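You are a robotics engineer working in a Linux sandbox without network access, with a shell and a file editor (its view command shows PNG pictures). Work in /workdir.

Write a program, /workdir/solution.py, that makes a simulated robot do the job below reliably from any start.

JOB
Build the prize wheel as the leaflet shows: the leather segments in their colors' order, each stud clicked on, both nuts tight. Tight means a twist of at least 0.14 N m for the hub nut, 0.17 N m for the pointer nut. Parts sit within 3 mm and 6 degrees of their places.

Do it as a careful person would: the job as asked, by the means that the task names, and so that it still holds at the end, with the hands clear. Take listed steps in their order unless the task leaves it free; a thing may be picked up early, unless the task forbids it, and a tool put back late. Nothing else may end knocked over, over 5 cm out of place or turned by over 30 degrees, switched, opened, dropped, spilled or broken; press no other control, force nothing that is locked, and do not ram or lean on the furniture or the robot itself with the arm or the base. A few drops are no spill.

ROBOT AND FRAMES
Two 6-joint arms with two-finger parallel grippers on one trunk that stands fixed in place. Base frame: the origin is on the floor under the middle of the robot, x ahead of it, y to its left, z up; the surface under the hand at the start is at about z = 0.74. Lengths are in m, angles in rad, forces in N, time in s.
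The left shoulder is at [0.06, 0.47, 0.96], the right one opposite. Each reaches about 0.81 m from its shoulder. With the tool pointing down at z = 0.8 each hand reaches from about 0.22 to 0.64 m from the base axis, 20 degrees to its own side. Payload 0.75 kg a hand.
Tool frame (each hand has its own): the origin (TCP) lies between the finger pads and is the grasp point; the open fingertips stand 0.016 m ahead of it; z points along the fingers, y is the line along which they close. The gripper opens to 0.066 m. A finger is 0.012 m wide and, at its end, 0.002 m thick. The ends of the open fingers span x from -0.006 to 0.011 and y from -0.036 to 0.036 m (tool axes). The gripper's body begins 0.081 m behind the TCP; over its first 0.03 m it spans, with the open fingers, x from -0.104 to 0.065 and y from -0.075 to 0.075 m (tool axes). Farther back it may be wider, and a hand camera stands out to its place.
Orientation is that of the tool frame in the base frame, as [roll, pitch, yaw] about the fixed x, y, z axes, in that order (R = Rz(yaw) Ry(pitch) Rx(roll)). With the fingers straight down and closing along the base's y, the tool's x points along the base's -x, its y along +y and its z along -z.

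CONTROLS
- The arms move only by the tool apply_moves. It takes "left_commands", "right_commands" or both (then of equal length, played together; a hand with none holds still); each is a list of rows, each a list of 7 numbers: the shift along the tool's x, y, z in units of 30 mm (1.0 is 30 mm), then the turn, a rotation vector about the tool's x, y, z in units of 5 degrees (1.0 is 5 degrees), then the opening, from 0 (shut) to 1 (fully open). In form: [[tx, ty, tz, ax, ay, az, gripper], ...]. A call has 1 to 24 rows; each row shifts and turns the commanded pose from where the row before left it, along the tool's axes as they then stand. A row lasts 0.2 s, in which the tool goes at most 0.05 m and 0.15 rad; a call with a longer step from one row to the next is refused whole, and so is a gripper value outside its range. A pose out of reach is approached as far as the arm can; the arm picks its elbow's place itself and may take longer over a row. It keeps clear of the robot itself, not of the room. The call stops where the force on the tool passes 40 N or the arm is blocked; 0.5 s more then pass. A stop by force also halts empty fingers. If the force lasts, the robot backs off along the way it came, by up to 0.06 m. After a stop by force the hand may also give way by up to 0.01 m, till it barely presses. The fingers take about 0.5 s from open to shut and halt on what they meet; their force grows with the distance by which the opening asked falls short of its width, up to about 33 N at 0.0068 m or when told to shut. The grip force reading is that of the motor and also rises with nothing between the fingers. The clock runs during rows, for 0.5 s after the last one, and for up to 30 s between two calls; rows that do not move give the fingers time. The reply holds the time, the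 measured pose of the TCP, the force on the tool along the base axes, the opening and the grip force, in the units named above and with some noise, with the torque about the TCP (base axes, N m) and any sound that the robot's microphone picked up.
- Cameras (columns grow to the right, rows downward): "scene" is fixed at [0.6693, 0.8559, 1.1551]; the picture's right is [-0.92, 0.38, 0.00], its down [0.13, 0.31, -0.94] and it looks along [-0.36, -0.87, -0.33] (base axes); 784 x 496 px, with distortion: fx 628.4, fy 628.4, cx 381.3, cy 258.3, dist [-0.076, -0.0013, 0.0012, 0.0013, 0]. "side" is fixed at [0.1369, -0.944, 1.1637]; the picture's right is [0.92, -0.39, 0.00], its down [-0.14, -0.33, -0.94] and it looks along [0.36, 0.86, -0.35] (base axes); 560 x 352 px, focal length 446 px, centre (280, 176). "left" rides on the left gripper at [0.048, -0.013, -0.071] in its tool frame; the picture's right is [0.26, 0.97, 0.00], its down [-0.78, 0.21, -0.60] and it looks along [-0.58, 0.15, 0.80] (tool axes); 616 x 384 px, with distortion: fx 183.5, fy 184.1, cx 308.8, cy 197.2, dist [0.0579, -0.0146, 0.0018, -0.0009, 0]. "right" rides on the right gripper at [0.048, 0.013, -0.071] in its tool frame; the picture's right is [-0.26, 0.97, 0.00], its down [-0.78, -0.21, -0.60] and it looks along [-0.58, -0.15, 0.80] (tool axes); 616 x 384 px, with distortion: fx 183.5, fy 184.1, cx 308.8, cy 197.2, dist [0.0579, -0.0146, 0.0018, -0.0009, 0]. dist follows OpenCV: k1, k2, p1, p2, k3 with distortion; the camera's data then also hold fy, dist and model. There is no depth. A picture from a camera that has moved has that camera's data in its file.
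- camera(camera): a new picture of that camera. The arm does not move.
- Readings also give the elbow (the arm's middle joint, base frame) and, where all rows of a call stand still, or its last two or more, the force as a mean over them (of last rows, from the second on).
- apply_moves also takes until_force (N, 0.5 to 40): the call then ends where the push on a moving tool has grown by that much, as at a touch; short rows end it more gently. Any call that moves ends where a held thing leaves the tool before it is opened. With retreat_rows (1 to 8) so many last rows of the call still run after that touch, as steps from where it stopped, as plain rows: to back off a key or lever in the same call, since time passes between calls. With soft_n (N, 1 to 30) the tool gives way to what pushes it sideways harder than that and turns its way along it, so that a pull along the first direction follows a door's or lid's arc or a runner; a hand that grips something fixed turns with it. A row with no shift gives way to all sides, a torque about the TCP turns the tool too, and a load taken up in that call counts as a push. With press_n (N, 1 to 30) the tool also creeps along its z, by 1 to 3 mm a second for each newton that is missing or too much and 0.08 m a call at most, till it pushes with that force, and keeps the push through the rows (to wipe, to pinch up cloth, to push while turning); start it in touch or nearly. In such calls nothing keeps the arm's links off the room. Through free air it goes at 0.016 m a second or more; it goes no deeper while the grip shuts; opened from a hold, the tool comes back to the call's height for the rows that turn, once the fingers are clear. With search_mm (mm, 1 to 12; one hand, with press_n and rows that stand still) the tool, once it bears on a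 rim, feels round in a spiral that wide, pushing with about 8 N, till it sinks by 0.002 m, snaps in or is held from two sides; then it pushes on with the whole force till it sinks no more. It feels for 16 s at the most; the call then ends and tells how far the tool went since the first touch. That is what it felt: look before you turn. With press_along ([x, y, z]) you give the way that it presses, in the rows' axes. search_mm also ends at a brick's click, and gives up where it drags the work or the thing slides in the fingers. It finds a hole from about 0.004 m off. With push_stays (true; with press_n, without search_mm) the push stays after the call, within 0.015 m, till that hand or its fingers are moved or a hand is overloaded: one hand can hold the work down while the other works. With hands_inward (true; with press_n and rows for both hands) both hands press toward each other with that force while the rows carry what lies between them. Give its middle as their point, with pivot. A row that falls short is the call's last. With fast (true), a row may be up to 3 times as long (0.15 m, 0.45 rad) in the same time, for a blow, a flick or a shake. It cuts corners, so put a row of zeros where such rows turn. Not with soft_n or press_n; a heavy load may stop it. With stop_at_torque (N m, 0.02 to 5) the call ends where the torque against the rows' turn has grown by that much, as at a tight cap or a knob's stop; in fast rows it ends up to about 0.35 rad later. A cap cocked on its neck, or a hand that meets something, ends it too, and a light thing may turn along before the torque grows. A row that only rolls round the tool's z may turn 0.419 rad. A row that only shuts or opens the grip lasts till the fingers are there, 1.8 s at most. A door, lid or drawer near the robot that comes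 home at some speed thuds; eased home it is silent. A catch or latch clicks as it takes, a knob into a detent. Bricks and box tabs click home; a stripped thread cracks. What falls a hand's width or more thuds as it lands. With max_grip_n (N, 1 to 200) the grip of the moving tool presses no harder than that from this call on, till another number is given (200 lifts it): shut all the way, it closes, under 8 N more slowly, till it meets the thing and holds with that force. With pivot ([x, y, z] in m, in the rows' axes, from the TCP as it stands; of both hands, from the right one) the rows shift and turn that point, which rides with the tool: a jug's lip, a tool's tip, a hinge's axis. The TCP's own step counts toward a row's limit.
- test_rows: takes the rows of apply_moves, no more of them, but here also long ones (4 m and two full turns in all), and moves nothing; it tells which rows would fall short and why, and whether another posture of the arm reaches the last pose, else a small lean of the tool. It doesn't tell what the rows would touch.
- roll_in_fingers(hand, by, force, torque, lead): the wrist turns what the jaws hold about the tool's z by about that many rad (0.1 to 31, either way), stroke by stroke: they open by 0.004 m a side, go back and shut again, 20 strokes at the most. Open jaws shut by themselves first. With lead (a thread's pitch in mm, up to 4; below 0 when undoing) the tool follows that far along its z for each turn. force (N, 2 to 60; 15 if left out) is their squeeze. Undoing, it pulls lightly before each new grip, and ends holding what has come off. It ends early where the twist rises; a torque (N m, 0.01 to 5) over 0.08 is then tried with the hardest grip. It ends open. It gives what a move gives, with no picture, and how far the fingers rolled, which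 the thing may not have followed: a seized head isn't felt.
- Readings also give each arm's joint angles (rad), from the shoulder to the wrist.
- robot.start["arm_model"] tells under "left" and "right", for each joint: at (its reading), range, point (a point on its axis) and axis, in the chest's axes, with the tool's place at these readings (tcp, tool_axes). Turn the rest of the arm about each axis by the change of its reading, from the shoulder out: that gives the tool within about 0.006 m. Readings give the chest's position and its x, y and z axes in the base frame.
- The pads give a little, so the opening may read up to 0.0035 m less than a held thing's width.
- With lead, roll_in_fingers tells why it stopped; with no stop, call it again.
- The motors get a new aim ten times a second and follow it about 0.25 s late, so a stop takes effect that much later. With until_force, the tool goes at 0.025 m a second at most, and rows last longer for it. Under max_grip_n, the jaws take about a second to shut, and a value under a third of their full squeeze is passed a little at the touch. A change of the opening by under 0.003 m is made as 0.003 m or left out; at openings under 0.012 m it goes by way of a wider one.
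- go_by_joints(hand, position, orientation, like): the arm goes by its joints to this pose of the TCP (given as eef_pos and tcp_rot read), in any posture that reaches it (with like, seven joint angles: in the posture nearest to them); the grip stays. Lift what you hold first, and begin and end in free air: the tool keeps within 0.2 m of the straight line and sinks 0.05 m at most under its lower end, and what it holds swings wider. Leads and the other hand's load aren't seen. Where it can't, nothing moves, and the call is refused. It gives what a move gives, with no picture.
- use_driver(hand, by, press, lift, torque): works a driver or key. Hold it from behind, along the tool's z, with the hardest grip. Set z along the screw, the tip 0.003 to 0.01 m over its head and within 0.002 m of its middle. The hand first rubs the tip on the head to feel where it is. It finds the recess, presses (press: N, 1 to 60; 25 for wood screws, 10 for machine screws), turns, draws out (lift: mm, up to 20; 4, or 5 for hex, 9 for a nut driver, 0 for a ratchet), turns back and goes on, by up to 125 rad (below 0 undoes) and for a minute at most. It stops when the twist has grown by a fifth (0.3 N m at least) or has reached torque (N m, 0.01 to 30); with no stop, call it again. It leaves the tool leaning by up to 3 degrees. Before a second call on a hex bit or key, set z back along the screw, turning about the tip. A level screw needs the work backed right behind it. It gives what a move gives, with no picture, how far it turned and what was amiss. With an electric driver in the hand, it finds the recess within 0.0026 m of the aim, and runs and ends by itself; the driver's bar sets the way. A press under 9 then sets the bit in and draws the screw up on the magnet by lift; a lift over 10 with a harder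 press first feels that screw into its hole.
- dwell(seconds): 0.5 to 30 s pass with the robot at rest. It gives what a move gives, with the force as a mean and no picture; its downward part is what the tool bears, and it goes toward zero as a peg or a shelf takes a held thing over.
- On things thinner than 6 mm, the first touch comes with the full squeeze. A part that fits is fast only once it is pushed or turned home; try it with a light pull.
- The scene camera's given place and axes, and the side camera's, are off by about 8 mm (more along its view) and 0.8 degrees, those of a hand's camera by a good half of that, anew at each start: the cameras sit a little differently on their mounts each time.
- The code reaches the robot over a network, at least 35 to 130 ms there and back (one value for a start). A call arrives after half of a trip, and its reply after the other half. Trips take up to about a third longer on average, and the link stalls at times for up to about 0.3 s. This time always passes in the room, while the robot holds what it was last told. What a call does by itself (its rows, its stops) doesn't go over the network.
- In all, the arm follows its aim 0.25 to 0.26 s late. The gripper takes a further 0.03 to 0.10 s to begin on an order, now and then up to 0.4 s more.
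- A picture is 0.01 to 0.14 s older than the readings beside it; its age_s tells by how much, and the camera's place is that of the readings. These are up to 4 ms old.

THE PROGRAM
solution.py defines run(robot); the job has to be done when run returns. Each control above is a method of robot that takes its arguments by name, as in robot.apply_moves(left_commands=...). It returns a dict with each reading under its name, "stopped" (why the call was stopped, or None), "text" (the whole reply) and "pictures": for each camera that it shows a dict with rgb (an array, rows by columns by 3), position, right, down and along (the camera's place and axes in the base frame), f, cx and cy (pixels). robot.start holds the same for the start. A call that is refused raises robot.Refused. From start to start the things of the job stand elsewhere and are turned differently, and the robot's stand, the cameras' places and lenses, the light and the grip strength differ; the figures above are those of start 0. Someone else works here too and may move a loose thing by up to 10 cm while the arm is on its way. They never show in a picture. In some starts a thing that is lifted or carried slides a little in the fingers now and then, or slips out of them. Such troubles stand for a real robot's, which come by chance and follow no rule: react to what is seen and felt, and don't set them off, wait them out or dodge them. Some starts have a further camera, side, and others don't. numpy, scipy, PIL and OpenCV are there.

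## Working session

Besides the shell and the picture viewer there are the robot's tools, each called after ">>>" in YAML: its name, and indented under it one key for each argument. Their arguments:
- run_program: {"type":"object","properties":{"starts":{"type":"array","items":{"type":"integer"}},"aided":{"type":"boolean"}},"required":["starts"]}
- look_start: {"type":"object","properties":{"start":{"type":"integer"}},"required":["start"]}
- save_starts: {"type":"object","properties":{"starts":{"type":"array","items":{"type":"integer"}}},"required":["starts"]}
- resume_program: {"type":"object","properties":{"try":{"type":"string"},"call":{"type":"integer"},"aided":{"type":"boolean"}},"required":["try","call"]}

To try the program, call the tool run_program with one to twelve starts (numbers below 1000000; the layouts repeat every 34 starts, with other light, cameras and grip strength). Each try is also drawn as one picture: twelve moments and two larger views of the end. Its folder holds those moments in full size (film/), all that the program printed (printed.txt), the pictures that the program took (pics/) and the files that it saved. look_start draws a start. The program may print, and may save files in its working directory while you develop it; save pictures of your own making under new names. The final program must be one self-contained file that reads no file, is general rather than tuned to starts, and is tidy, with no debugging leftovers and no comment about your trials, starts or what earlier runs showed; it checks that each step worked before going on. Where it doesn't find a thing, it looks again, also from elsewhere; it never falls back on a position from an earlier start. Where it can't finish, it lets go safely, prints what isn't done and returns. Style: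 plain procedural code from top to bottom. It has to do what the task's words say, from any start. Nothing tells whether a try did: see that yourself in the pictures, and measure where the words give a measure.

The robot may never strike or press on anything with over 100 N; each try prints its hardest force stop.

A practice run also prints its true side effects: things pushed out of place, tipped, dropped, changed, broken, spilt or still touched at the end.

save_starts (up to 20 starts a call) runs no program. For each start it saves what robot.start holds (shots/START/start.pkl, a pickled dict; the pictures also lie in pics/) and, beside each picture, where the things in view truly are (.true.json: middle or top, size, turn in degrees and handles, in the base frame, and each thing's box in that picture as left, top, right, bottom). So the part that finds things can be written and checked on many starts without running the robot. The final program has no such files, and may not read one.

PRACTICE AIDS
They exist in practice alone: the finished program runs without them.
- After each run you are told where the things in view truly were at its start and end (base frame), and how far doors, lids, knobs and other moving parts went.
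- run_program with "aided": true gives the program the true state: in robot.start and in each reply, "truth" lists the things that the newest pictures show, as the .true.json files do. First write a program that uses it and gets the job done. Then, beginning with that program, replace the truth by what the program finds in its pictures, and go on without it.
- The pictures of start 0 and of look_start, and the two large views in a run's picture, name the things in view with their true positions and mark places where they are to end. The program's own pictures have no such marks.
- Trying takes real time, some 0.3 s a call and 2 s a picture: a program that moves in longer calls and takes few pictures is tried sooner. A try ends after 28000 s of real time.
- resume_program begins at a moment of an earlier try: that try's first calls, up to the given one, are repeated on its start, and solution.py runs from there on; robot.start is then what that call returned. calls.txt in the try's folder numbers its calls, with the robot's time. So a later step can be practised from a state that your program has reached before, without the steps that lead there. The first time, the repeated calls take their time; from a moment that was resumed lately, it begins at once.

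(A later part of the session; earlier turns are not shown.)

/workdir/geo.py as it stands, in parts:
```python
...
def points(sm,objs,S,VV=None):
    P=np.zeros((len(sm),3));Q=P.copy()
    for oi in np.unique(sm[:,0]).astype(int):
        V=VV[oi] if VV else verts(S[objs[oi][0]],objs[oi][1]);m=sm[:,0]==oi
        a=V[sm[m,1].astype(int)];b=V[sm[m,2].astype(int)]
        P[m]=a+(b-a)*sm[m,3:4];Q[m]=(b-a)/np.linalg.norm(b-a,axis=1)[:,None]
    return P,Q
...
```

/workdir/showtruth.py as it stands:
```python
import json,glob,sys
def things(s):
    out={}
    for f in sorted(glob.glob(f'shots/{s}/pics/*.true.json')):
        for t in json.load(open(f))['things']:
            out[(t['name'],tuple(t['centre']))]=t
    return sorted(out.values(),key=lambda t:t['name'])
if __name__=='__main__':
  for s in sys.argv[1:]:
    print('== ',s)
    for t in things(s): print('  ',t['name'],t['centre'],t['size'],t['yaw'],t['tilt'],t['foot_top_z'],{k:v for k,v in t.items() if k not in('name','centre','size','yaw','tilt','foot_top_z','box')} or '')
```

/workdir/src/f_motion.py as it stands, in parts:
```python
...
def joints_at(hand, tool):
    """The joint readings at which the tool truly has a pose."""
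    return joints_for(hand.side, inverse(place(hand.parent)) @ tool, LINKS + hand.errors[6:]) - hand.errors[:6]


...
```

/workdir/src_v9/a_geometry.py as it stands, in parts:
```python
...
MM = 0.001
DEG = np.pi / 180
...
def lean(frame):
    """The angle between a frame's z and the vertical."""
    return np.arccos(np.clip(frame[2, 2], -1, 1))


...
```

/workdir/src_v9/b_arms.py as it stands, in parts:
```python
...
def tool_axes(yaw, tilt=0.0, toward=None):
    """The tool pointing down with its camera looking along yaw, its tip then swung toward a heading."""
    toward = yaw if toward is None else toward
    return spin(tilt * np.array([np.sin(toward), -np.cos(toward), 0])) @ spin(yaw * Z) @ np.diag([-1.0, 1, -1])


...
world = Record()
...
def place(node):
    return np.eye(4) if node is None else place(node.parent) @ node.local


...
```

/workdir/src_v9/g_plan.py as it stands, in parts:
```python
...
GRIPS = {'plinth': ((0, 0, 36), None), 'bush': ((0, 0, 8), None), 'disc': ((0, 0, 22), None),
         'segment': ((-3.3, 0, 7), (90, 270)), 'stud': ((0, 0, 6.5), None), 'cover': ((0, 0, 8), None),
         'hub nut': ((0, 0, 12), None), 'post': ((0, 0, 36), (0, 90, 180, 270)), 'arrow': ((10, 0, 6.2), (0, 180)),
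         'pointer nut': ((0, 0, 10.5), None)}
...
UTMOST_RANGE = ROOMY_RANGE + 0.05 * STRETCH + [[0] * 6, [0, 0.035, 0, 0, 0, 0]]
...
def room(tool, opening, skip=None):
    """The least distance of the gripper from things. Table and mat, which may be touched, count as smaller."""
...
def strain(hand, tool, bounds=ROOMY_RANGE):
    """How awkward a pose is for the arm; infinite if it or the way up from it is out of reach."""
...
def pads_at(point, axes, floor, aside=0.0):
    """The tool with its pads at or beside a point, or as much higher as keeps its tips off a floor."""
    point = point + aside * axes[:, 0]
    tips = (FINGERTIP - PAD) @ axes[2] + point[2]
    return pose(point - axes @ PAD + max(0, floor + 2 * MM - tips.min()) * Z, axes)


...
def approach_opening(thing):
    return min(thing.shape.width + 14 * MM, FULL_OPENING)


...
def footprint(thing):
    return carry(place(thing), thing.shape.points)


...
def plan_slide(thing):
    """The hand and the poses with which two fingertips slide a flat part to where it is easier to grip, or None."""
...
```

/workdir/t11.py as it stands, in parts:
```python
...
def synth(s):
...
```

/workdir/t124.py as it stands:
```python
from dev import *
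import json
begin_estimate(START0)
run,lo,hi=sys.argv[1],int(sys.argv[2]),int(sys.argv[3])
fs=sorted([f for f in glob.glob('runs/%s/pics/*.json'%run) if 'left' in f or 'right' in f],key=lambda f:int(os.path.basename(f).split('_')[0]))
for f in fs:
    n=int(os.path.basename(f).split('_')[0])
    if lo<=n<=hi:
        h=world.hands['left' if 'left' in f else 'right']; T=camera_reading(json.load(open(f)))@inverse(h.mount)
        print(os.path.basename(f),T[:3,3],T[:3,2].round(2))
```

```bash
cd /workdir; cat src/b_arms.py | sed -n 1,158p; cat src/f_motion.py | sed -n 1,270p
```

```text
# ---------------------------------------------------------------- the arms' kinematics

SIDES = {'left': -1, 'right': 1}
LINKS = np.array([np.hypot(0.0595, 0.3), 0.3, 0.1997])
KINK = np.arctan2(0.0595, 0.3)
JOINT_RANGE = np.array([[-1.5, -1.7, 0.75, -1.55, 0.25, -2.85], [1.9, 1.19, 2.9, 1.55, 2.05, 2.85]])


def chain(side, joints, links=LINKS):
    """The tool's pose from the shoulder, and the motions that its joints and link lengths cause."""
    frame, motions, stretches = np.eye(4), [], []
    for axis, angle, link in ((side * Z, joints[0], None), (Y, joints[1] + KINK, 0), (Y, joints[2] - KINK, 1),
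                              (side * Z, joints[3], None), (Y, joints[4], None), (side * Z, joints[5], 2)):
        motions.append(adjoint(frame)[:, 3:] @ axis)
        frame = frame @ pose(rotation=spin(axis * angle))
        if link is not None:
            stretches.append(np.r_[frame[:3, 2], 0, 0, 0])
            frame = frame @ pose(links[link] * Z)
    return frame, np.array(motions + stretches).T


def joints_for(side, tool, links=LINKS):
    """The joint angles that put the tool at a pose from the shoulder, with the elbow up."""
    wrist = tool[:3, 3] - links[2] * tool[:3, 2]
    bend = np.arccos(np.clip((wrist @ wrist - links[:2] @ links[:2]) / (2 * links[0] * links[1]), -1, 1))
    upper = np.arctan2(norm(wrist[:2]), wrist[2]) - heading(links[:2] @ [[1, 0], [np.cos(bend), np.sin(bend)]])
    rest = (spin(heading(wrist) * Z) @ spin((upper + bend) * Y)).T @ tool[:3, :3]
    return np.array([side * heading(wrist), upper - KINK, bend + KINK, side * heading(rest[:2, 2]),
                     np.arccos(np.clip(rest[2, 2], -1, 1)), side * np.arctan2(rest[2, 1], -rest[2, 0])])


def tool_axes(yaw, tilt=0.0, toward=None):
    """The tool pointing down with its camera looking along yaw, its tip then swung toward a heading."""
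    toward = yaw if toward is None else toward
    return spin(tilt * np.array([np.sin(toward), -np.cos(toward), 0])) @ spin(yaw * Z) @ np.diag([-1.0, 1, -1])


# ---------------------------------------------------------------- the estimate of arms and things

WOBBLE = np.r_[[0.4 * MM] * 3, [0.0025] * 3]
world = Record()


def tool_reading(reply, name):
    return pose(reply[name + '_eef_pos'], Rotation.from_euler('xyz', reply[name + '_tcp_rot']).as_matrix())


def camera_reading(picture):
    axes = Rotation.from_matrix(np.c_[picture['right'], picture['down'], picture['along']])
    return pose(picture['position'], axes.as_matrix())


def begin_estimate(start):
    world.nodes, world.things, world.hands = [], {}, {}
    world.covariance = np.zeros((0, 0))
    for name, side in SIDES.items():
        shoulder = pose([0.06, -0.47 * side, 0.96])
        base = add_node(None, shoulder, np.r_[4 * MM, 3 * MM, 3 * MM, 0.005, 0.005, 0.003])
        hand = add_node(base, np.eye(4), np.r_[[0.012] * 3, [0.04] * 3, [3 * MM] * 3])
        hand.name, hand.side, hand.shoulder, hand.errors, hand.held = name, side, shoulder, np.zeros(9), None
        hand.wobble = add_node(hand, np.eye(4), WOBBLE)
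        hand.mount = inverse(tool_reading(start, name)) @ camera_reading(start['pictures'][name])
        hand.camera = add_node(hand.wobble, hand.mount, np.r_[4 * MM, 4 * MM, 8 * MM, [0.008] * 3])
        hand.opening = start[name + '_grip_width']
        set_joints(hand, joints_for(side, inverse(shoulder) @ tool_reading(start, name)))
        world.hands[name] = hand


def add_node(parent, local, doubt):
    """A frame that rides on its parent, with its own errors in the filter."""
    size = len(world.covariance)
    node = Record(parent=parent, local=local, slot=slice(size, size + len(doubt)), errors=None)
    world.covariance = np.pad(world.covariance, (0, len(doubt)))
    world.nodes.append(node)
    forget(node, doubt)
    return node


def forget(node, doubt):
    world.covariance[node.slot] = world.covariance[:, node.slot] = 0
    loosen(node, doubt)


def loosen(node, doubt, frame=None):
    """Allows for a node having moved by so much, in its own axes or in those of a frame."""
    axes = np.eye(len(doubt)) if frame is None else adjoint(inverse(place(node)) @ frame)
    world.covariance[node.slot, node.slot] += axes @ np.diag(np.square(doubt)) @ axes.T


def place(node):
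    return np.eye(4) if node is None else place(node.parent) @ node.local


def middle(thing):
    return carry(place(thing), thing.shape.middle)


def sway(node):
    """How the filter's errors move a node, in base axes."""
    if node is None:
        return np.zeros((6, len(world.covariance)))
    result = sway(node.parent)
    if node.errors is None:
        result[:, node.slot] = adjoint(place(node))
    else:
        result[:, node.slot] = adjoint(place(node.parent)) @ node.motions
    return result


def relative_sway(node, other):
    """How the filter's errors nudge a node as seen from another."""
    return adjoint(inverse(place(node))) @ (sway(node) - sway(other))


def pose_arm(hand):
    hand.local, hand.motions = chain(hand.side, hand.joints + hand.errors[:6], LINKS + hand.errors[6:])


def set_joints(hand, joints):
    hand.joints = joints
    hand.wobble.local = np.eye(4)
    forget(hand.wobble, WOBBLE)
    pose_arm(hand)


def correct(rows, misses):
    """The filter's update from measurements that are scaled to a noise of one."""
    spread = world.covariance @ rows.T
    gain = np.linalg.solve(rows @ spread + np.eye(len(rows)), spread.T).T
    world.covariance -= gain @ spread.T
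    world.covariance = (world.covariance + world.covariance.T) / 2
    change = gain @ misses
    for node in world.nodes:
        if node.errors is None:
            node.local = nudge(node.local, change[node.slot])
        else:
            node.errors += change[node.slot]
            pose_arm(node)


def hang(node, parent):
    """From now on the node rides on another parent."""
    change = np.eye(len(world.covariance))
    change[node.slot] = relative_sway(node, parent)
    world.covariance = change @ world.covariance @ change.T
    node.local, node.parent = inverse(place(parent)) @ place(node), parent


def put_thing(name, kind, frame, covariance):
    """Enters a thing into the estimate, or starts anew with it."""
    thing = world.things[name] = world.things.get(name) or add_node(None, frame, np.zeros(6))
    thing.name, thing.kind, thing.shape, thing.parent, thing.local = name, kind, SHAPES[kind], None, frame
    thing.score, thing.seen, thing.sure, thing.mounted, thing.fast = 0.0, None, False, False, False
    forget(thing, np.zeros(6))
    world.covariance[thing.slot, thing.slot] = covariance
    return thing


# ---------------------------------------------------------------- moving an arm

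FULL_OPENING = 0.066
TRAVEL_HEIGHT = 0.878
LEAST_BEND = 0.5
JOINT_STIFFNESS = np.array([43, 265, 227, 10.4, 37, 10.4])
STRETCH = np.array([[0, 0, -1, 0, -0.7, 0], [0, 0.2, 0, 0, 0, 0]])
PAD = np.array([3.5, 0, 11]) * MM
SURVEY = ((0.29, 0.1, 0.96, 15), (0.37, 0.06, 0.97, 15), (0.46, 0.14, 0.96, 15), (0.52, 0.27, 0.95, 150),
          (0.56, 0.4, 0.95, 15), (0.45, 0.44, 0.96, 15), (0.31, 0.42, 0.96, 15))


def begin_motion(robot):
    world.robot, world.clicks, world.failed_grips = robot, 0, []
    for hand in world.hands.values():
        hand.slack, hand.grip, hand.reply = np.zeros(6), 1.0, robot.start
        hand.command = hand.joints - droop(hand, hand.joints)[0]


def joints_at(hand, tool):
    """The joint readings at which the tool truly has a pose."""
    return joints_for(hand.side, inverse(place(hand.parent)) @ tool, LINKS + hand.errors[6:]) - hand.errors[:6]


def tool_at(hand, joints):
    return place(hand.parent) @ chain(hand.side, joints + hand.errors[:6], LINKS + hand.errors[6:])[0]


def reachable(hand, tool, stretch=0.0):
    """Whether the joints allow a pose, with the arm straighter than is good for it by some radians."""
    joints, (low, high) = joints_at(hand, tool), JOINT_RANGE + stretch * STRETCH
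    return (joints > low).all() and (joints < high).all()


def levers(hand, joints, point):
    """How fast each joint moves a point of the tool."""
    frame, motions = chain(hand.side, joints)
    return motions[:3, :6] + np.cross(motions[3:, :6].T, carry(frame, point)).T


def droop(hand, joints):
    """How far the joints sag under the arm's weight, and how far their friction lets them trail."""
    speeds = levers(hand, joints, -0.1 * Z)
    sag = -speeds[2] * [0, 0.04, 0.033, 0, 0, 0]
    return sag, np.array([0.0022 / norm(speeds[:, 0]), -0.026 * speeds[2, 1], 0.008, 0.003, 0.003, 0.0045])


def free_joints(hand):
    """Where the joints come to rest under their present aim if nothing touches the arm."""
    sag, play = droop(hand, hand.joints)
    return hand.command + sag - play * hand.slack


def anchor(hand, share=1.0):
    """Infers from the readings of a free arm where its motors aim."""
    hand.command = hand.command + share * (hand.joints - free_joints(hand))


def recall(hand):
    """Puts the arm of the estimate where the last readings have it."""
    hand.opening = hand.reply[hand.name + '_grip_width']
    set_joints(hand, joints_for(hand.side, inverse(hand.shoulder) @ tool_reading(hand.reply, hand.name)))


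def take_reply(hand, reply):
    hand.reply = reply
    recall(hand)
    world.clicks += any(line.startswith('heard') and 'snap' in line for line in reply['text'].splitlines())
    if 'commanded pose is now the measured one' in reply['text']:
        hand.command, hand.slack = hand.joints, np.zeros(6)


def upward_force(hand):
    """The upward force on the tool, with the joints' friction in it."""
    return hand.reply[hand.name + '_ft_force'][2]


def drive(hand, path, **options):
    """Sends the motors' aim through a list of joint angles. Tells whether a torque that was asked for ended it."""
    rows = []
    for joints in path:
        start, frame = hand.command, chain(hand.side, hand.command)[0]
        whole = gap(frame, chain(hand.side, joints)[0])
        count = int(max(norm(whole[:3]) / 0.04, norm(whole[3:]) / 0.13, abs(joints - start).max() / 0.16)) + 1
        for share in np.arange(1, count + 1) / count:
            before, frame = frame, chain(hand.side, start + share * (joints - start))[0]
            rows.append([*(gap(before, frame) / np.repeat([0.03, 5 * DEG], 3)).tolist(), float(hand.grip)])
        hand.command, hand.slack = joints, np.clip(hand.slack + (joints - start) / droop(hand, joints)[1], -1, 1)
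    for first in range(0, len(rows), 24):
        take_reply(hand, world.robot.apply_moves(**{hand.name + '_commands': rows[first:first + 24]}, **options))
        if hand.reply['stopped']:
            anchor(hand, 'commanded pose is now the measured one' not in hand.reply['text'])
            if 'stop_at_torque' in options and 'limit' not in hand.reply['stopped']:
                return True
            raise Trouble(f'the {hand.name} arm was {hand.reply["stopped"].split(";")[0]}')
        if 'out of reach' in hand.reply['text']:
            anchor(hand)
            raise Trouble(f'the {hand.name} arm cannot go where it should')
    return False


def bent(joints):
    """Joint angles with the wrist drawn in from full stretch, where the reckoned force is meaningless."""
    return joints + max(0.0, LEAST_BEND - joints[2]) * np.array([0, -0.5, 1, 0, -0.5, 0])


def follow(hand, path, force=None, learn=0.5, **options):
    """Moves the joints along a path in spite of sag and friction, bearing on what it touches with a force.

    learn is how far the end of the path may be trusted to lie in free air.
    """
    aims, before, slack = [], free_joints(hand), hand.slack
    for joints in map(bent, path):
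        sag, play = droop(hand, joints)
        if force is not None:
            joints = joints + force @ levers(hand, joints, PAD) / JOINT_STIFFNESS
        slack = np.where(abs(joints - before) > 5e-4, np.sign(joints - before), slack)
        aims.append(joints - sag + play * slack)
        before = joints
    stopped = drive(hand, aims, **options)
    anchor(hand, learn if force is None else 0.0)
    return stopped


def line(hand, start, goal, spacing=0.02):
    """Joint angles along a straight move of the tool."""
    step = gap(start, goal)
    count = int(max(norm(step[:3]) / spacing, norm(step[3:]) / 0.1)) + 1
    return [joints_at(hand, nudge(start, step * share)) for share in np.arange(1, count + 1) / count]


def glide(hand, goal, spacing=0.02, **options):
    follow(hand, line(hand, place(hand), goal, spacing), **options)


def inch(hand, goal, count=1):
    """Moves the joints on by just as much as takes the tool to a near goal."""
    step = joints_at(hand, goal) - hand.joints
    follow(hand, free_joints(hand) + np.outer(np.arange(1, count + 1) / count, step), learn=0)


def swing(hand, point, shift):
    """Moves a point of the tool by a small level shift with the wrist alone, which has little friction."""
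    wrist = carry(place(hand), -LINKS[2] * Z)
    lever = carry(place(hand), point) - wrist
    shift = np.r_[shift, -shift @ lever[:2] / lever[2]]
    inch(hand, pose(wrist, spin(np.cross(lever, shift) / (lever @ lever))) @ pose(-wrist) @ place(hand))


def poise(hand, goal, onward, tolerance):
    """Brings a free tool to a goal, each joint coming from the side that suits going on to another pose."""
    joints, point = joints_at(hand, goal), hand.held.local[:3, 3] if hand.held else PAD
    ways = np.where(joints_at(hand, onward) - joints < -1e-3, -1, 1)
    run_up = ways * droop(hand, joints)[1] * [1, 0.5, 1, 1, 1, 1]
    for attempt in range(7):
        miss = carry(place(hand), point) - carry(goal, point)
        if (hand.slack == ways)[1:3].all() and norm(miss) < 3 * MM and norm(gap(goal, place(hand))[3:]) < 1.3 * DEG:
            if norm(miss[:2]) < tolerance:
                return
            swing(hand, point, -miss[:2])
            log('swing', ((carry(place(hand), point) - carry(goal, point)) * 1e3).round(1))
        else:
            path = line(hand, place(hand), goal)[:-1]
            follow(hand, path + [joints - share * run_up for share in (1, 1, 0.99, 0.6, 0.3, 0.1, 0)], learn=0)
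            log('poise', ((carry(place(hand), point) - carry(goal, point)) * 1e3).round(1))
            if attempt and (place(hand) - goal)[2, 3] > 8 * MM:
                raise Trouble(f'something is in the way of the {hand.name} hand')
            anchor(hand, 0.7)


def creep(hand, shift):
    """Moves a poised tool on by a short shift, slowly and with no joint turning back."""
    inch(hand, pose(shift) @ place(hand), int(norm(shift) / 0.004) + 1)


def relax(hand):
    """Takes all push out of the arm, which friction then holds where it is."""
    drive(hand, [hand.joints - droop(hand, hand.joints)[0]])
    hand.slack = np.zeros(6)


def set_grip(hand, opening, squeeze=200):
    """Opens or shuts the fingers on the spot."""
    hand.grip = min(opening / FULL_OPENING, 1.0)
    rows = [[0] * 6 + [float(hand.grip)]]
    take_reply(hand, world.robot.apply_moves(**{hand.name + '_commands': rows}, max_grip_n=squeeze))


def lowest(hand, tool):
    """How far down the gripper and its load reach."""
    points = [carry(tool, GRIPPER_CORNERS)]
    if hand.held:
        points.append(carry(tool @ hand.held.local, hand.held.shape.points))
    return np.vstack(points)[:, 2].min()


def aloft(hand, tool):
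    """The pose raised over all parts, and drawn toward the shoulder if it is too far out there."""
    tool = raised(tool, max(0.0, TRAVEL_HEIGHT - lowest(hand, tool)))
    inward = (hand.shoulder - tool)[:3, 3] * [1, 1, 0]
    while joints_at(hand, tool)[2] < JOINT_RANGE[0, 2] - 0.15 and norm(tool[:2, 3] - hand.shoulder[:2, 3]) > 0.3:
        tool = pose(0.005 * inward) @ tool
    return tool


def sweep(hand, goal):
    """Takes the tool up, over everything and down to a goal."""
    start, end = aloft(hand, place(hand)), aloft(hand, goal)
    path = line(hand, place(hand), start, 0.035)
    twists = joints_at(hand, start)[5], joints_at(hand, end)[5]
    wrists = [carry(frame, -LINKS[2] * Z) for frame in (start, end)]
    count = int(max(norm(wrists[1] - wrists[0]) / 0.07, abs(twists[1] - twists[0]) / 0.25, 2)) + 1
    for share in np.arange(1, count + 1) / count:
        axis = (1 - share) * start[:3, 2] + share * end[:3, 2]
        axes = tool_axes(0, np.arctan2(norm(axis[:2]), -axis[2]), heading(axis))
        joints = joints_at(hand, pose((1 - share) * wrists[0] + share * wrists[1] + LINKS[2] * axes[:, 2], axes))
        joints[5] = (1 - share) * twists[0] + share * twists[1]
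        path.append(joints_at(hand, aloft(hand, tool_at(hand, joints))))
    follow(hand, path + path[-1:] + line(hand, end, goal, 0.03), learn=1.0)


def park(hand):
    rest = pose([0.28, -0.5 * hand.side, 0.98], tool_axes(0))
    if norm((place(hand) - rest)[:3, 3]) > 0.05:
        sweep(hand, rest)


def travel(hand, goal):
    """Takes the tool to a goal, with the other arm out of the way."""
    for other in world.hands.values():
        if other is not hand:
            park(other)
    sweep(hand, goal)


def snap(hand):
    view = make_view(hand, world.robot.camera(camera=hand.name)['pictures'][hand.name])
    enter(view)
    return view


def outward(hand, point):
    return heading(np.asarray(point) - hand.shoulder[:3, 3])


def span(hand, points):
    """The level distance of points from a hand's shoulder."""
    return norm(np.asarray(points)[..., :2] - hand.shoulder[:2, 3])


def nearest_hand(point):
    return min(world.hands.values(), key=lambda hand: span(hand, point))


def survey(twist=0):
    """Pictures of the whole work area from both hands, with the cameras turned by some degrees."""
    views = []
    for hand in world.hands.values():
        hand.grip = 1.0
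        for x, y, z, yaw in SURVEY:
            point = np.array([x, -hand.side * y - 0.05, z])
            goals = (pose(point, tool_axes((yaw + twist) * DEG * hand.side, tilt * DEG, outward(hand, point)))
                     for tilt in range(0, 45, 4))
            goal = next((goal for goal in goals if reachable(hand, goal)), None)
            if goal is not None:
                travel(hand, goal)
                views.append(snap(hand))
    return views
```

```bash
cd /workdir; timeout 100 python3 t11.py 378 393; python3 - <<'E'
from showtruth import things
for t in things(378): print(t['name'],t['centre'],t['yaw'],t['tilt'])
E
ls runs/040_start378/pics | tail -30 | tr '\n' ' '; tail -30 runs/040_start378/calls.txt | cut -c1-200
```

```text
378 [1s] span 0.658 bus:l-30/3.4 dis:l25/2.0 blu:r0/1.2 cre:- FAIL the cream is out of reach
393 [64s] span 0.658 bus:l-25/3.4 dis:l30/2.0 blu:r0/1.3 cre:r0/1.4 red:r0/2.8 gre:r0@75/2.5 Dr Dr gre:r0/1.2 bla:r0@60/2.7 Dr bla:r0/1.5 yel:r0@60/2.4 Dr yel:r0/1.1 RIGHT stud 1 left 10.69 89.0 RIGHT stud 1 left 3.14 10.0 stu1:l10/2.0 stu2:l10/2.4 stu3:l10@-60/3.2 Dr stu3:l10/2.0 stu4:l10@-60/4.0 Dr stu4:l10/2.7 stu5:l10@-75/3.2 Dr stu5:l10/1.9 stu6:l20/2.9 DRAG right 0 [-0.05 -0.13] cov:r45/6.1 RELAY cover left 5 1.32 [ 0.37 -0.02  0.75] cov:r0/0.0 Dr Dr hub:- RELAY hub nut left 0 1.13 [ 0.36 -0.01  0.75] hub:r0/0.0 pos:r-35/2.9 arr:- RELAY arrow left 30 3.67 [ 0.37 -0.03  0.75] arr:r0/0.5 poi:- RELAY pointer nut left 0 1.13 [ 0.36 -0.01  0.75] poi:r0/0.0
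black leather segment [0.454, -0.416, 0.759] 3.0 0
blue leather segment [0.481, -0.245, 0.759] 0.0 0
cream leather segment [0.326, -0.357, 0.759] 179.0 0
dome stud [0.342, 0.353, 0.759] 17.0 0
dome stud [0.316, 0.04, 0.759] 114.0 0
dome stud [0.345, 0.206, 0.759] -70.0 0
dome stud [0.275, 0.108, 0.747] -84.0 90
green leather segment [0.388, -0.245, 0.759] 0.0 0
hub cover [0.45, 0.088, 0.761] 1.0 0
nylon bush [0.402, 0.165, 0.76] -90.0 0
pointer arrow [0.532, 0.11, 0.757] -150.0 0
pointer post [0.396, 0.102, 0.782] 114.0 0
red leather segment [0.598, -0.261, 0.759] 11.0 0
wheel disc [0.558, 0.328, 0.769] 13.0 0
wheel plinth [0.478, -0.06, 0.8] -90.0 0
yellow leather segment [0.592, -0.442, 0.759] -30.0 0
144_right.json 144_right.png 148_right.json 148_right.png 152_right.json 152_right.png 155_right.json 155_right.png 157_right.json 157_right.png 159_right.json 159_right.png 162_right.json 162_right.png 164_right.json 164_right.png 166_right.json 166_right.png 169_right.json 169_right.png 171_right.json 171_right.png 173_right.json 173_right.png 176_right.json 176_right.png 178_right.json 178_right.png 180_right.json 180_right.png 125 225.9 s camera
126 227.0 s apply_moves
127 228.0 s apply_moves
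128 229.2 s apply_moves
129 229.3 s camera
130 234.6 s apply_moves
131 234.7 s camera
132 239.9 s apply_moves
133 240.0 s camera
134 246.7 s apply_moves
135 246.8 s camera
136 252.1 s apply_moves
137 252.1 s camera
138 258.7 s apply_moves
139 258.8 s camera
140 264.1 s apply_moves
141 264.2 s camera
142 270.7 s apply_moves
143 270.8 s camera
144 276.1 s apply_moves
145 276.2 s camera
146 282.4 s apply_moves
147 282.5 s camera
148 287.8 s apply_moves
149 287.8 s camera
150 294.0 s apply_moves
151 294.1 s camera
152 299.4 s apply_moves
153 299.4 s camera
154 304.6 s apply_moves
```

```bash
cd /workdir; cat > t130.py <<'E'
import t11
from t11 import *
synth(378)
T=world.things; th=T['cream']; R=world.hands['right']
print(place(th)[:3,3], lean(place(th))/DEG, place(T['mat'])[:3,3], footprint(th).min(0), footprint(th).max(0))
pt=np.array(GRIPS['segment'][0])*MM
for yaw in (90,270):
  for tilt in range(-45,46,15):
    tool=place(th)@pads_at(pt,tool_axes(yaw*DEG,tilt*DEG),0)
    print(yaw,tilt,joints_at(R,tool),round(strain(R,tool),2),round(strain(R,tool,UTMOST_RANGE),2),round(room(tool,approach_opening(th))*1e3,1))
print(th.shape.points.min(0),th.shape.points.max(0),th.shape.width, approach_opening(th))
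print(plan_slide(th))
E
python3 t130.py
```

```text
[ 0.323 -0.357  0.74 ] 0.0 [ 0.48 -0.06  0.74] [ 0.298 -0.4    0.74 ] [ 0.354 -0.314  0.754]
90 -45 [-0.145  0.53   2.4    1.246  0.833  0.285] 0.78 0.78 0.6
90 -30 [0.018 0.394 2.429 1.099 0.596 0.593] 0.64 0.64 0.6
90 -15 [0.205 0.321 2.411 0.65  0.43  1.196] 0.35 0.35 0.6
90 0 [0.391 0.325 2.348 0.    0.469 1.979] 0.39 0.39 0.8
90 15 [ 0.551  0.387  2.25  -0.355  0.679  2.436] 0.66 0.66 0.6
90 30 [ 0.677  0.501  2.127 -0.499  0.931  2.652] 0.83 0.83 0.6
90 45 [ 0.768  0.647  1.99  -0.57   1.184  2.764] inf inf 0.5
270 -45 [ 0.778  0.669  1.971 -0.564  1.184 -0.372] 0.17 0.17 -11.6
270 -30 [ 0.691  0.519  2.11  -0.493  0.933 -0.482] 0.14 0.14 0.6
270 -15 [ 0.569  0.4    2.236 -0.348  0.683 -0.693] 0.11 0.11 0.6
270 0 [ 0.413  0.33   2.338  0.     0.474 -1.141] 0.13 0.13 0.8
270 15 [ 0.229  0.316  2.405  0.641  0.433 -1.912] 0.57 0.57 0.6
270 30 [ 0.04   0.379  2.429  1.097  0.596 -2.52 ] 1.24 1.24 0.6
270 45 [-0.126  0.508  2.406  1.249  0.834 -2.835] inf inf 0.5
[-0.031 -0.043  0.   ] [0.025 0.043 0.014] 0.056 0.066
None
```

```bash
cd /workdir; cat src/d_search.py; grep -n "def rested" -A14 src/*.py; grep -n "def floor_height" -B12 -A8 src/*.py | cut -d- -f3-
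```

```text
# ---------------------------------------------------------------- finding parts by their colour

# Brightness, red over green and green over blue, as logarithms relative to the mat: mean and Cholesky factor.
COLOURS = {
    'mat': ((-0.01, 0.00, 0.00), (0.097, -0.001, 0.015, 0.001, -0.001, 0.015)),
    'wood': ((0.03, 0.29, 0.48), (0.171, -0.032, 0.035, -0.047, 0.049, 0.054)),
    'slate': ((-0.57, -0.04, 0.04), (0.362, 0.035, 0.033, 0.023, -0.001, 0.021)),
    'brown': ((-0.51, 0.39, 0.41), (0.318, -0.008, 0.070, -0.002, 0.106, 0.058)),
    'silver': ((-0.01, 0.09, 0.07), (0.482, -0.006, 0.068, 0.028, 0.027, 0.033)),
    'orange': ((-0.33, 0.73, 0.57), (0.383, -0.065, 0.113, -0.042, 0.174, 0.087)),
    'red': ((-0.72, 1.09, 0.12), (0.390, -0.131, 0.205, 0.019, 0.021, 0.036)),
    'green': ((-0.64, -0.38, 0.45), (0.387, 0.083, 0.103, -0.031, -0.071, 0.041)),
    'black': ((-1.10, 0.14, 0.08), (0.442, 0.003, 0.045, 0.027, 0.021, 0.036)),
    'yellow': ((-0.38, 0.35, 1.22), (0.294, -0.013, 0.045, -0.130, 0.110, 0.220)),
    'blue': ((-0.53, -0.23, -0.34), (0.341, 0.064, 0.088, 0.043, 0.066, 0.034)),
    'cream': ((0.16, 0.17, 0.28), (0.311, -0.008, 0.036, -0.001, 0.017, 0.025)),
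}


def tones_of(view):
    return np.log(cv2.GaussianBlur(view.rgb, (0, 0), 0.6).clip(0) + 8) @ np.float32(
        [[1 / 3, 1, 0], [1 / 3, -1, 1], [1 / 3, 0, -1]])


def mat_tone(tones, rough):
    """The mat's colour among some pixels, of which the darker ones show shadows or the plinth."""
    alike = tones[(abs(tones - rough) < [0.5, 0.05, 0.05]).all(-1)]
    if len(alike) < 1500:
        return rough
    return np.median(alike[alike[:, 0] > np.percentile(alike[:, 0], 80) - 0.2], 0)


def learn_cast(views):
    """Learns how the mat looks to a camera from the middle of the work area."""
    tones, grid = [], np.dstack(np.meshgrid(np.arange(330, 580, 3), np.arange(-250, 250, 3), [MAT / MM])) * MM
    for view in views:
        enter(view)
        seen = carry(inverse(place(view.hand.camera)), grid)
        pixels = project(view, seen).astype(np.float32)
        shown = cv2.remap(open_pixels(view, blockers(view), 9), pixels, None, cv2.INTER_NEAREST) > 0
        tones.append(cv2.remap(tones_of(view), pixels, None, cv2.INTER_NEAREST)[shown & (seen[..., 2] > 0.02)])
    tones = np.vstack(tones)
    views[0].hand.mat_tone = mat_tone(tones, np.median(tones[tones[:, 0] > np.median(tones[:, 0])], 0))


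def colour_map(view):
    """The name of each pixel's colour."""
    if view.colours is None:
        tones = tones_of(view)
        tones -= mat_tone(tones[view.inside], view.hand.mat_tone)
        glaring, unclipped = view.rgb[..., 0] > 245, tones.copy()
        unclipped[glaring, 0] = 0.2
        unclipped[glaring, 1] = np.maximum(tones[glaring, 1], 0.6 * tones[glaring, 2])
        costs = []
        for mean, spread in COLOURS.values():
            factor = np.zeros((3, 3), np.float32)
            factor[np.tril_indices(3)] = spread
            scaled = (np.array([tones, unclipped]) - np.float32(mean)) @ np.linalg.inv(factor).T
            costs.append(np.einsum('hijk,hijk->hij', scaled, scaled).min(0) / 2 + np.log(factor.diagonal()).sum())
        view.colours = np.argmin(costs, 0).astype(np.uint8)
    return view.colours


def paint(view, shape, frame, canvas, corner=(0, 0)):
    """Fills a shape's silhouette into a part of the picture."""
    for hull in shape.hulls:
        seen = carry(frame, hull.points)
        if seen[:, 2].max() > 0.01:
            pixels = (project(view, seen) - corner).clip(-8000, 8000)
            cv2.fillConvexPoly(canvas, cv2.convexHull((pixels * 4).astype(np.int32)), 1, cv2.LINE_8, 2)
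    return canvas


def spot(view, pixels, height):
    """Where the rays of pixels meet a level plane, and how deep in the picture that is."""
    camera = place(view.hand.camera)
    rays = (pixels - view.lens[:2, 2]) / view.lens.diagonal()[:2] @ camera[:3, :2].T + camera[:3, 2]
    depth = (height - camera[2, 3]) / np.minimum(rays[..., 2], -1e-3)
    return camera[:3, 3] + depth[..., None] * rays, depth


def pixel_grid(view):
    return np.dstack(np.indices(view.inside.shape, np.float32)[::-1])


def disk(size):
    return cv2.getStructuringElement(cv2.MORPH_ELLIPSE, (size, size))


def open_pixels(view, bodies, margin):
    """The mask of the pixels that none of the bodies covers."""
    taken = (~view.inside).astype(np.uint8)
    for body in bodies:
        paint(view, *body, taken)
    return 1 - cv2.dilate(taken, disk(margin))


def on_mat(points, margin=0.0):
    """Whether points lie over the mat, at least a margin inside its edge."""
    return (abs(carry(inverse(place(world.things['mat'])), points)[..., :2]) < MAT_SIZE / 2 - margin).all(-1)


def wheel():
    """The big parts that show where the wheel stands, the lowest first."""
    return [thing for thing in map(world.things.get, ('plinth', 'disc', *SEGMENTS, 'cover'))
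            if thing and (thing.mounted or thing.kind == 'plinth')]


def mounted(kind):
    return [thing for thing in world.things.values() if thing.kind == kind and thing.mounted]


def floor_height(points):
    """The height of what lies under points: the table, the mat or a part of the wheel."""
    if 'mat' not in world.things:
        return MAT
    heights = np.where(on_mat(points), MAT, TABLE)
    for thing in wheel():
        frame, slab = place(thing), thing.shape.hulls[0]
        near = thing.sure & (norm((points - carry(frame, slab.middle))[..., :2]) < slab.radius)
        if near.any():
            inner = carry(inverse(frame), points[near]) * [1, 1, 0] + slab.middle[2] * Z
            inside = (inner @ slab.planes[:, :3].T + slab.planes[:, 3]).max(-1) < 0
            heights[near] = np.where(inside, round(frame[2, 3] + 2 * slab.middle[2], 3), heights[near])
    return heights[()]


def in_work_area(points):
    """Leaves out what lies beyond the table or far from the mat."""
    inside = (points[..., 0] > 0.17) & (points[..., 0] < 0.82) & (abs(points[..., 1]) < 0.78)
    if 'mat' in world.things:
        offset = points - place(world.things['mat'])[:3, 3]
        inside &= (offset[..., 0] > -MAT_SIZE[0] / 2 - 0.05) & (abs(offset[..., 1]) < 0.58)
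    return inside


def stances(kind, tumbled):
    """The ways in which a part may rest, as rotations."""
    symmetry = SHAPES[kind].symmetry
    yaws = np.arange(0, 360 / symmetry, 15) * DEG if symmetry else [0]
    found = [spin(yaw * Z) for yaw in yaws]
    if tumbled and kind in ('bush', 'post', 'hub nut'):
        found += [spin(yaw * Z) @ spin(90 * DEG * Y) for yaw in np.arange(0, 360, 22.5) * DEG]
    if tumbled and kind == 'hub nut':
        found.append(spin(np.pi * X))
    return found


def rested(shape, rotation, point):
    """The pose of a shape that lies with its middle over a point."""
    position, points = point - rotation @ shape.middle, shape.points @ rotation.T
    foot = points[points[:, 2] < points[:, 2].min() + 0.1 * MM].mean(0)
    position[2] = floor_height(position + foot) - foot[2]
    return pose(position, rotation)


def tipped(shape, frame):
    """The rotations of a part that hangs over the mat's edge and has tipped onto the table, if it lies there."""
    mat, centre = place(world.things['mat']), carry(frame, shape.middle)
    if on_mat(centre, 8 * MM) or not on_mat(carry(frame, shape.points)).any():
        return []
    offset = carry(inverse(mat), centre)[:2]
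    side = (abs(offset) - MAT_SIZE / 2).argmax()
    return [spin(angle * DEG * np.sign(offset[side]) * np.cross(Z, mat[:3, side])) @ frame[:3, :3]
            for angle in (13, 20, 27)]


def resting_doubt(shape, frame, shift=0.03, turn=0.4):
    """The covariance of a part's pose that its resting on the mat or the table leaves."""
    outline = carry(frame, shape.points)
    if 'mat' not in world.things:
        height, tilt = 5 * MM, 0.03
    elif outline[:, 2].min() > MAT + 0.01:
        height, tilt = 6 * MM, 0.25
    elif on_mat(carry(frame, shape.middle), 6 * MM) or not on_mat(outline, -4 * MM).any():
        height, tilt = 0.3 * MM, 0.003
    else:
        height, tilt = 6 * MM, 0.15
    if abs(wrap(lean(frame), 90 * DEG)) > 5 * DEG:
        tilt = 0.15
    axes = adjoint(inverse(frame) @ pose(carry(frame, shape.middle)))
    return axes @ np.diag(np.square([shift, shift, height, tilt, tilt, turn])) @ axes.T


def cover_blob(view, shape, rotation, point, blob, free, corner):
    """Slides a shape's silhouette onto a patch of colour. Gives how well they agree, and the pose."""
    to_camera = inverse(place(view.hand.camera))
    for _ in range(4):
        frame = rested(shape, rotation, point)
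        full = paint(view, shape, to_camera @ frame, np.zeros_like(blob), corner)
        size = 2 * int(2 + 0.15 * np.sqrt(np.count_nonzero(full))) + 1
        near = cv2.dilate(full, np.ones((size, size))) & blob
        own, other = cv2.moments(full & free), cv2.moments(near)
        if min(own['m00'], other['m00']) < 12:
            return 0.0, frame
        centres = np.array([[m['m10'] / m['m00'], m['m01'] / m['m00']] for m in (own, other)]) + corner
        point = point + np.diff(spot(view, centres, carry(frame, shape.middle)[2])[0], axis=0)[0]
    shared = np.count_nonzero(full & near)
    return shared / (own['m00'] + other['m00'] - shared), frame


def best_covers(view, shape, rotations, patch):
    """The few poses in which a shape covers a patch best, with their merits. Upright ones are preferred."""
    covers = [cover_blob(view, shape, rotation, *patch) for rotation in rotations]
    covers = [(overlap - 0.2 * (lean(frame) > 1), frame) for overlap, frame in covers if overlap > 0.45]
    return sorted(covers, key=lambda cover: -cover[0])[:4]


def patch_of(view, colour, scale, radius):
    """The mask of a colour, with the holes filled that a bore or a gleam leaves in a part of that radius."""
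    blob = (colour_map(view) == list(COLOURS).index(colour)).astype(np.uint8)
    blob = cv2.morphologyEx(cv2.morphologyEx(blob, cv2.MORPH_OPEN, np.ones((2, 2))), cv2.MORPH_CLOSE, disk(5))
    holes = cv2.connectedComponents(1 - blob, connectivity=4)[1]
    return blob | (np.bincount(holes.ravel(), scale.ravel() ** -2.0)[holes] < 0.6 * radius ** 2)


def search(view, kind, colour, skip, floor, tumbled, around):
    """The sightings of a kind of part at about a floor's height that the view holds, apart from known things."""
    shape, camera = SHAPES[kind], place(view.hand.camera)
    others = blockers(view, list(skip) + [world.things.get('mat')])
    free = open_pixels(view, others, 3)
    ground, depth = spot(view, pixel_grid(view), floor + shape.height / 2)
    scale, girth = view.lens[0, 0] / depth, np.ptp(shape.points, axis=0)[:2].min()
    blob = patch_of(view, colour, scale, shape.radius) & free
    thickness = cv2.distanceTransform(blob, cv2.DIST_L2, 5) / scale
    cores = in_work_area(ground) & (norm(ground - camera[:3, 3]) < 1.7 * (camera[2, 3] - MAT))
    cores &= (thickness == cv2.dilate(thickness, disk(7))) & (thickness < 1.5 * shape.radius)
    if around is not None:
        cores &= norm(ground[..., :2] - around[:2]) < 0.04
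    found = []
    for _ in range(8):
        row, column = np.unravel_index((thickness * cores).argmax(), cores.shape)
        if not cores[row, column] or thickness[row, column] < 0.25 * girth:
            break
        cores &= norm(ground - ground[row, column]) > shape.radius
        span = int(3 * shape.radius * scale[row, column])
        corner = np.maximum([column - span, row - span], 0)
        window = np.s_[corner[1]:row + span, corner[0]:column + span]
        patch = ground[row, column], blob[window], free[window], corner
        covers = best_covers(view, shape, stances(kind, tumbled), patch)
        for _, frame in covers[:3] if tumbled else ():
            covers += best_covers(view, shape, tipped(shape, frame), patch)
        reaches = [r for r in (12, 9, 6, 4) if r < 0.3 * shape.radius * scale[row, column]] + [3, 2, 2, 1.5]
        fits = []
        for overlap, frame in covers:
            start, rows = inverse(camera) @ frame, adjoint(inverse(frame)) @ sway(view.hand.camera)
            doubt = resting_doubt(shape, frame) + rows @ world.covariance @ rows.T
            fit = fit_shape(view, shape, start, start, doubt, others, reaches)
            if fit and fit.shown > 0.4 and fit.score > 0.5:
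                fit.view, fit.rest, fit.point = view, frame, carry(camera @ fit.frame, shape.middle)
                fit.merit = fit.score + 0.5 * overlap + 0.2 * fit.shown
                fits.append(fit)
        found += sorted(fits, key=lambda fit: -fit.merit)[:1]
    return found
src/d_search.py:151:def rested(shape, rotation, point):
src/d_search.py-152-    """The pose of a shape that lies with its middle over a point."""
src/d_search.py-153-    position, points = point - rotation @ shape.middle, shape.points @ rotation.T
src/d_search.py-154-    foot = points[points[:, 2] < points[:, 2].min() + 0.1 * MM].mean(0)
src/d_search.py-155-    position[2] = floor_height(position + foot) - foot[2]
src/d_search.py-156-    return pose(position, rotation)
src/d_search.py-157-
src/d_search.py-158-
src/d_search.py-159-def tipped(shape, frame):
src/d_search.py-160-    """The rotations of a part that hangs over the mat's edge and has tipped onto the table, if it lies there."""
src/d_search.py-161-    mat, centre = place(world.things['mat']), carry(frame, shape.middle)
src/d_search.py-162-    if on_mat(centre, 8 * MM) or not on_mat(carry(frame, shape.points)).any():
src/d_search.py-163-        return []
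src/d_search.py-164-    offset = carry(inverse(mat), centre)[:2]
src/d_search.py-165-    side = (abs(offset) - MAT_SIZE / 2).argmax()


def wheel():
    """The big parts that show where the wheel stands, the lowest first."""
    return [thing for thing in map(world.things.get, ('plinth', 'disc', *SEGMENTS, 'cover'))
            if thing and (thing.mounted or thing.kind == 'plinth')]


def mounted(kind):
    return [thing for thing in world.things.values() if thing.kind == kind and thing.mounted]


src/d_search.py:115:def floor_height(points):
    """The height of what lies under points: the table, the mat or a part of the wheel."""
    if 'mat' not in world.things:
        return MAT
    heights = np.where(on_mat(points), MAT, TABLE)
    for thing in wheel():
        frame, slab = place(thing), thing.shape.hulls[0]
        near = thing.sure & (norm((points - carry(frame, slab.middle))[..., :2]) < slab.radius)
        if near.any():
```

```bash
cd /workdir; cat build.sh; cat hooks.py; python3 t124.py 040_start378 100 150 | cut -c1-150
```

```text
#!/bin/sh
cd /workdir; cat src/*.py hooks.py ${1:-exp.py} > solution.py; python3 -c "import ast;ast.parse(open('solution.py').read())"


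# ================= development hooks
import os, sys, pickle, types, time as _time, traceback
np.set_printoptions(precision=3, suppress=True, linewidth=200)
cv2.setNumThreads(1)
_m = types.ModuleType('rec'); _m.Record = Record; Record.__module__ = 'rec'; sys.modules['rec'] = _m
D = Record(calls=0, pics=0, truth={}, t=0.0, t0=_time.time(), f=None)
def log(*a):
    D.f.write('[%d %.0f] ' % (D.calls, D.t) + ' '.join(str(x) for x in a) + '\n'); D.f.flush()
class _P(pickle.Pickler):
    def persistent_id(self, o):
        if isinstance(o, Proxy): return 'robot'
        if isinstance(o, Record) and hasattr(o, 'hulls'):
            return next((k for k, s in SHAPES.items() if s is o), None)
        if isinstance(o, dict) and 'text' in o and 'stopped' in o: return 'none'
class _U(pickle.Unpickler):
    def persistent_load(self, k): return D.robot if k == 'robot' else SHAPES.get(k)
def save_state(name, extra=None):
    with open(name, 'wb') as f: _P(f).dump((vars(world), extra, D.calls))
def load_state(name):
    w, extra, D.base = _U(open(name, 'rb')).load(); vars(world).clear(); world.failed_grips = []; vars(world).update(w); return extra
class Proxy:
    def __init__(self, r): self.r = r; self.start = r.start; self.Refused = r.Refused
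    def __getattr__(self, n):
        def f(**k):
            r = getattr(self.r, n)(**k); D.calls += 1; D.t = r.get('time', D.t)
            if r.get('truth'): D.truth = r['truth']
            if n == 'camera': D.picture = r['pictures'][k['camera']]
            elif n != 'test_rows':
                odd = [l for l in r['text'].split('\n') if not l.startswith(('time', 'left_', 'right_', 'chest', 'left joints', 'right joints', 'stops so far'))]
                if odd or r['stopped']: log('   REPLY', n, {a: b for a, b in k.items() if 'commands' not in a and a != 'press_along'}, odd)
            return r
        return f
_snap = snap
def snap(hand):
    v = _snap(hand); D.pics += 1
    save_state('snap%03d.pkl' % D.pics, (hand.name, D.picture, D.truth)); return v
_drive = drive; D.drives = []
def drive(hand, path, **o):
    before = hand.command.copy(), hand.joints.copy(); ok = _drive(hand, path, **o)
    D.drives.append((D.calls, hand.name, np.r_[force(hand), hand.reply[hand.name + '_wrist_torque']], hand.held and hand.held.kind, before, np.array(path), hand.joints.copy(), hand.slack.copy())); return ok
def force(hand): return np.array(hand.reply[hand.name + '_ft_force'])
def mmdeg(g): return (g * np.r_[[1e3] * 3, [1 / DEG] * 3]).round(1)
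def mark(name):
    save_state('st_%s.pkl' % name); log('STATE', name, 'call', D.calls)
def truth_line(names=None):
    out = []
    for t in D.truth:
        w = t['name'].split(); n = w[0] if 'segment' in w else w[-1]
        if names is None or n in names: out.append('%s %s y%d t%d z%s' % (n, t['centre'], t['yaw'], t['tilt'], t['foot_top_z'][0]))
    return '; '.join(out)
def truth_near(thing):
    c = [(norm(middle(thing) - t['centre']), t) for t in D.truth if thing.name.split()[0] in t['name'].split() or thing.name == 'plinth']
    if not c: return 'T:none'
    d, t = min(c, key=lambda x: x[0])
    return 'T:far' if d > 0.03 else 'T:%s y%d t%d z%s' % (((t['centre'] - middle(thing)) * 1e3).round(0), t['yaw'], t['tilt'], t['foot_top_z'])
_run = globals().get('run')
def run(robot):
    D.robot = Proxy(robot); D.f = open('log.txt', 'w')
    try:
        experiment(D.robot)
    except Exception:
        log(traceback.format_exc()); print(traceback.format_exc()[-120:])
    pickle.dump(D.drives, open('drives.pkl', 'wb')); save_state('st_end.pkl')
    log('END', D.pics, 'pics', '%.0f s real' % (_time.time() - D.t0)); print('calls', D.calls, 'pics', D.pics, 'real %.0f' % (_time.time() - D.t0))
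101_left.json [ 0.451 -0.063  0.873] [ 0.24 -0.34 -0.91]
115_left.json [ 0.449 -0.061  0.818] [ 0.22 -0.34 -0.91]
119_left.json [ 0.45  -0.064  0.866] [ 0.23 -0.35 -0.91]
123_right.json [ 0.481 -0.245  0.829] [-0.   -0.03 -1.  ]
126_right.json [ 0.483 -0.244  0.79 ] [-0.   -0.02 -1.  ]
138_right.json [ 0.481 -0.242  0.8  ] [-0.01 -0.03 -1.  ]
140_right.json [ 0.489 -0.113  0.868] [-0.   -0.04 -1.  ]
144_right.json [ 0.489 -0.114  0.841] [-0.   -0.04 -1.  ]
148_right.json [ 0.489 -0.114  0.814] [-0.01 -0.05 -1.  ]
```

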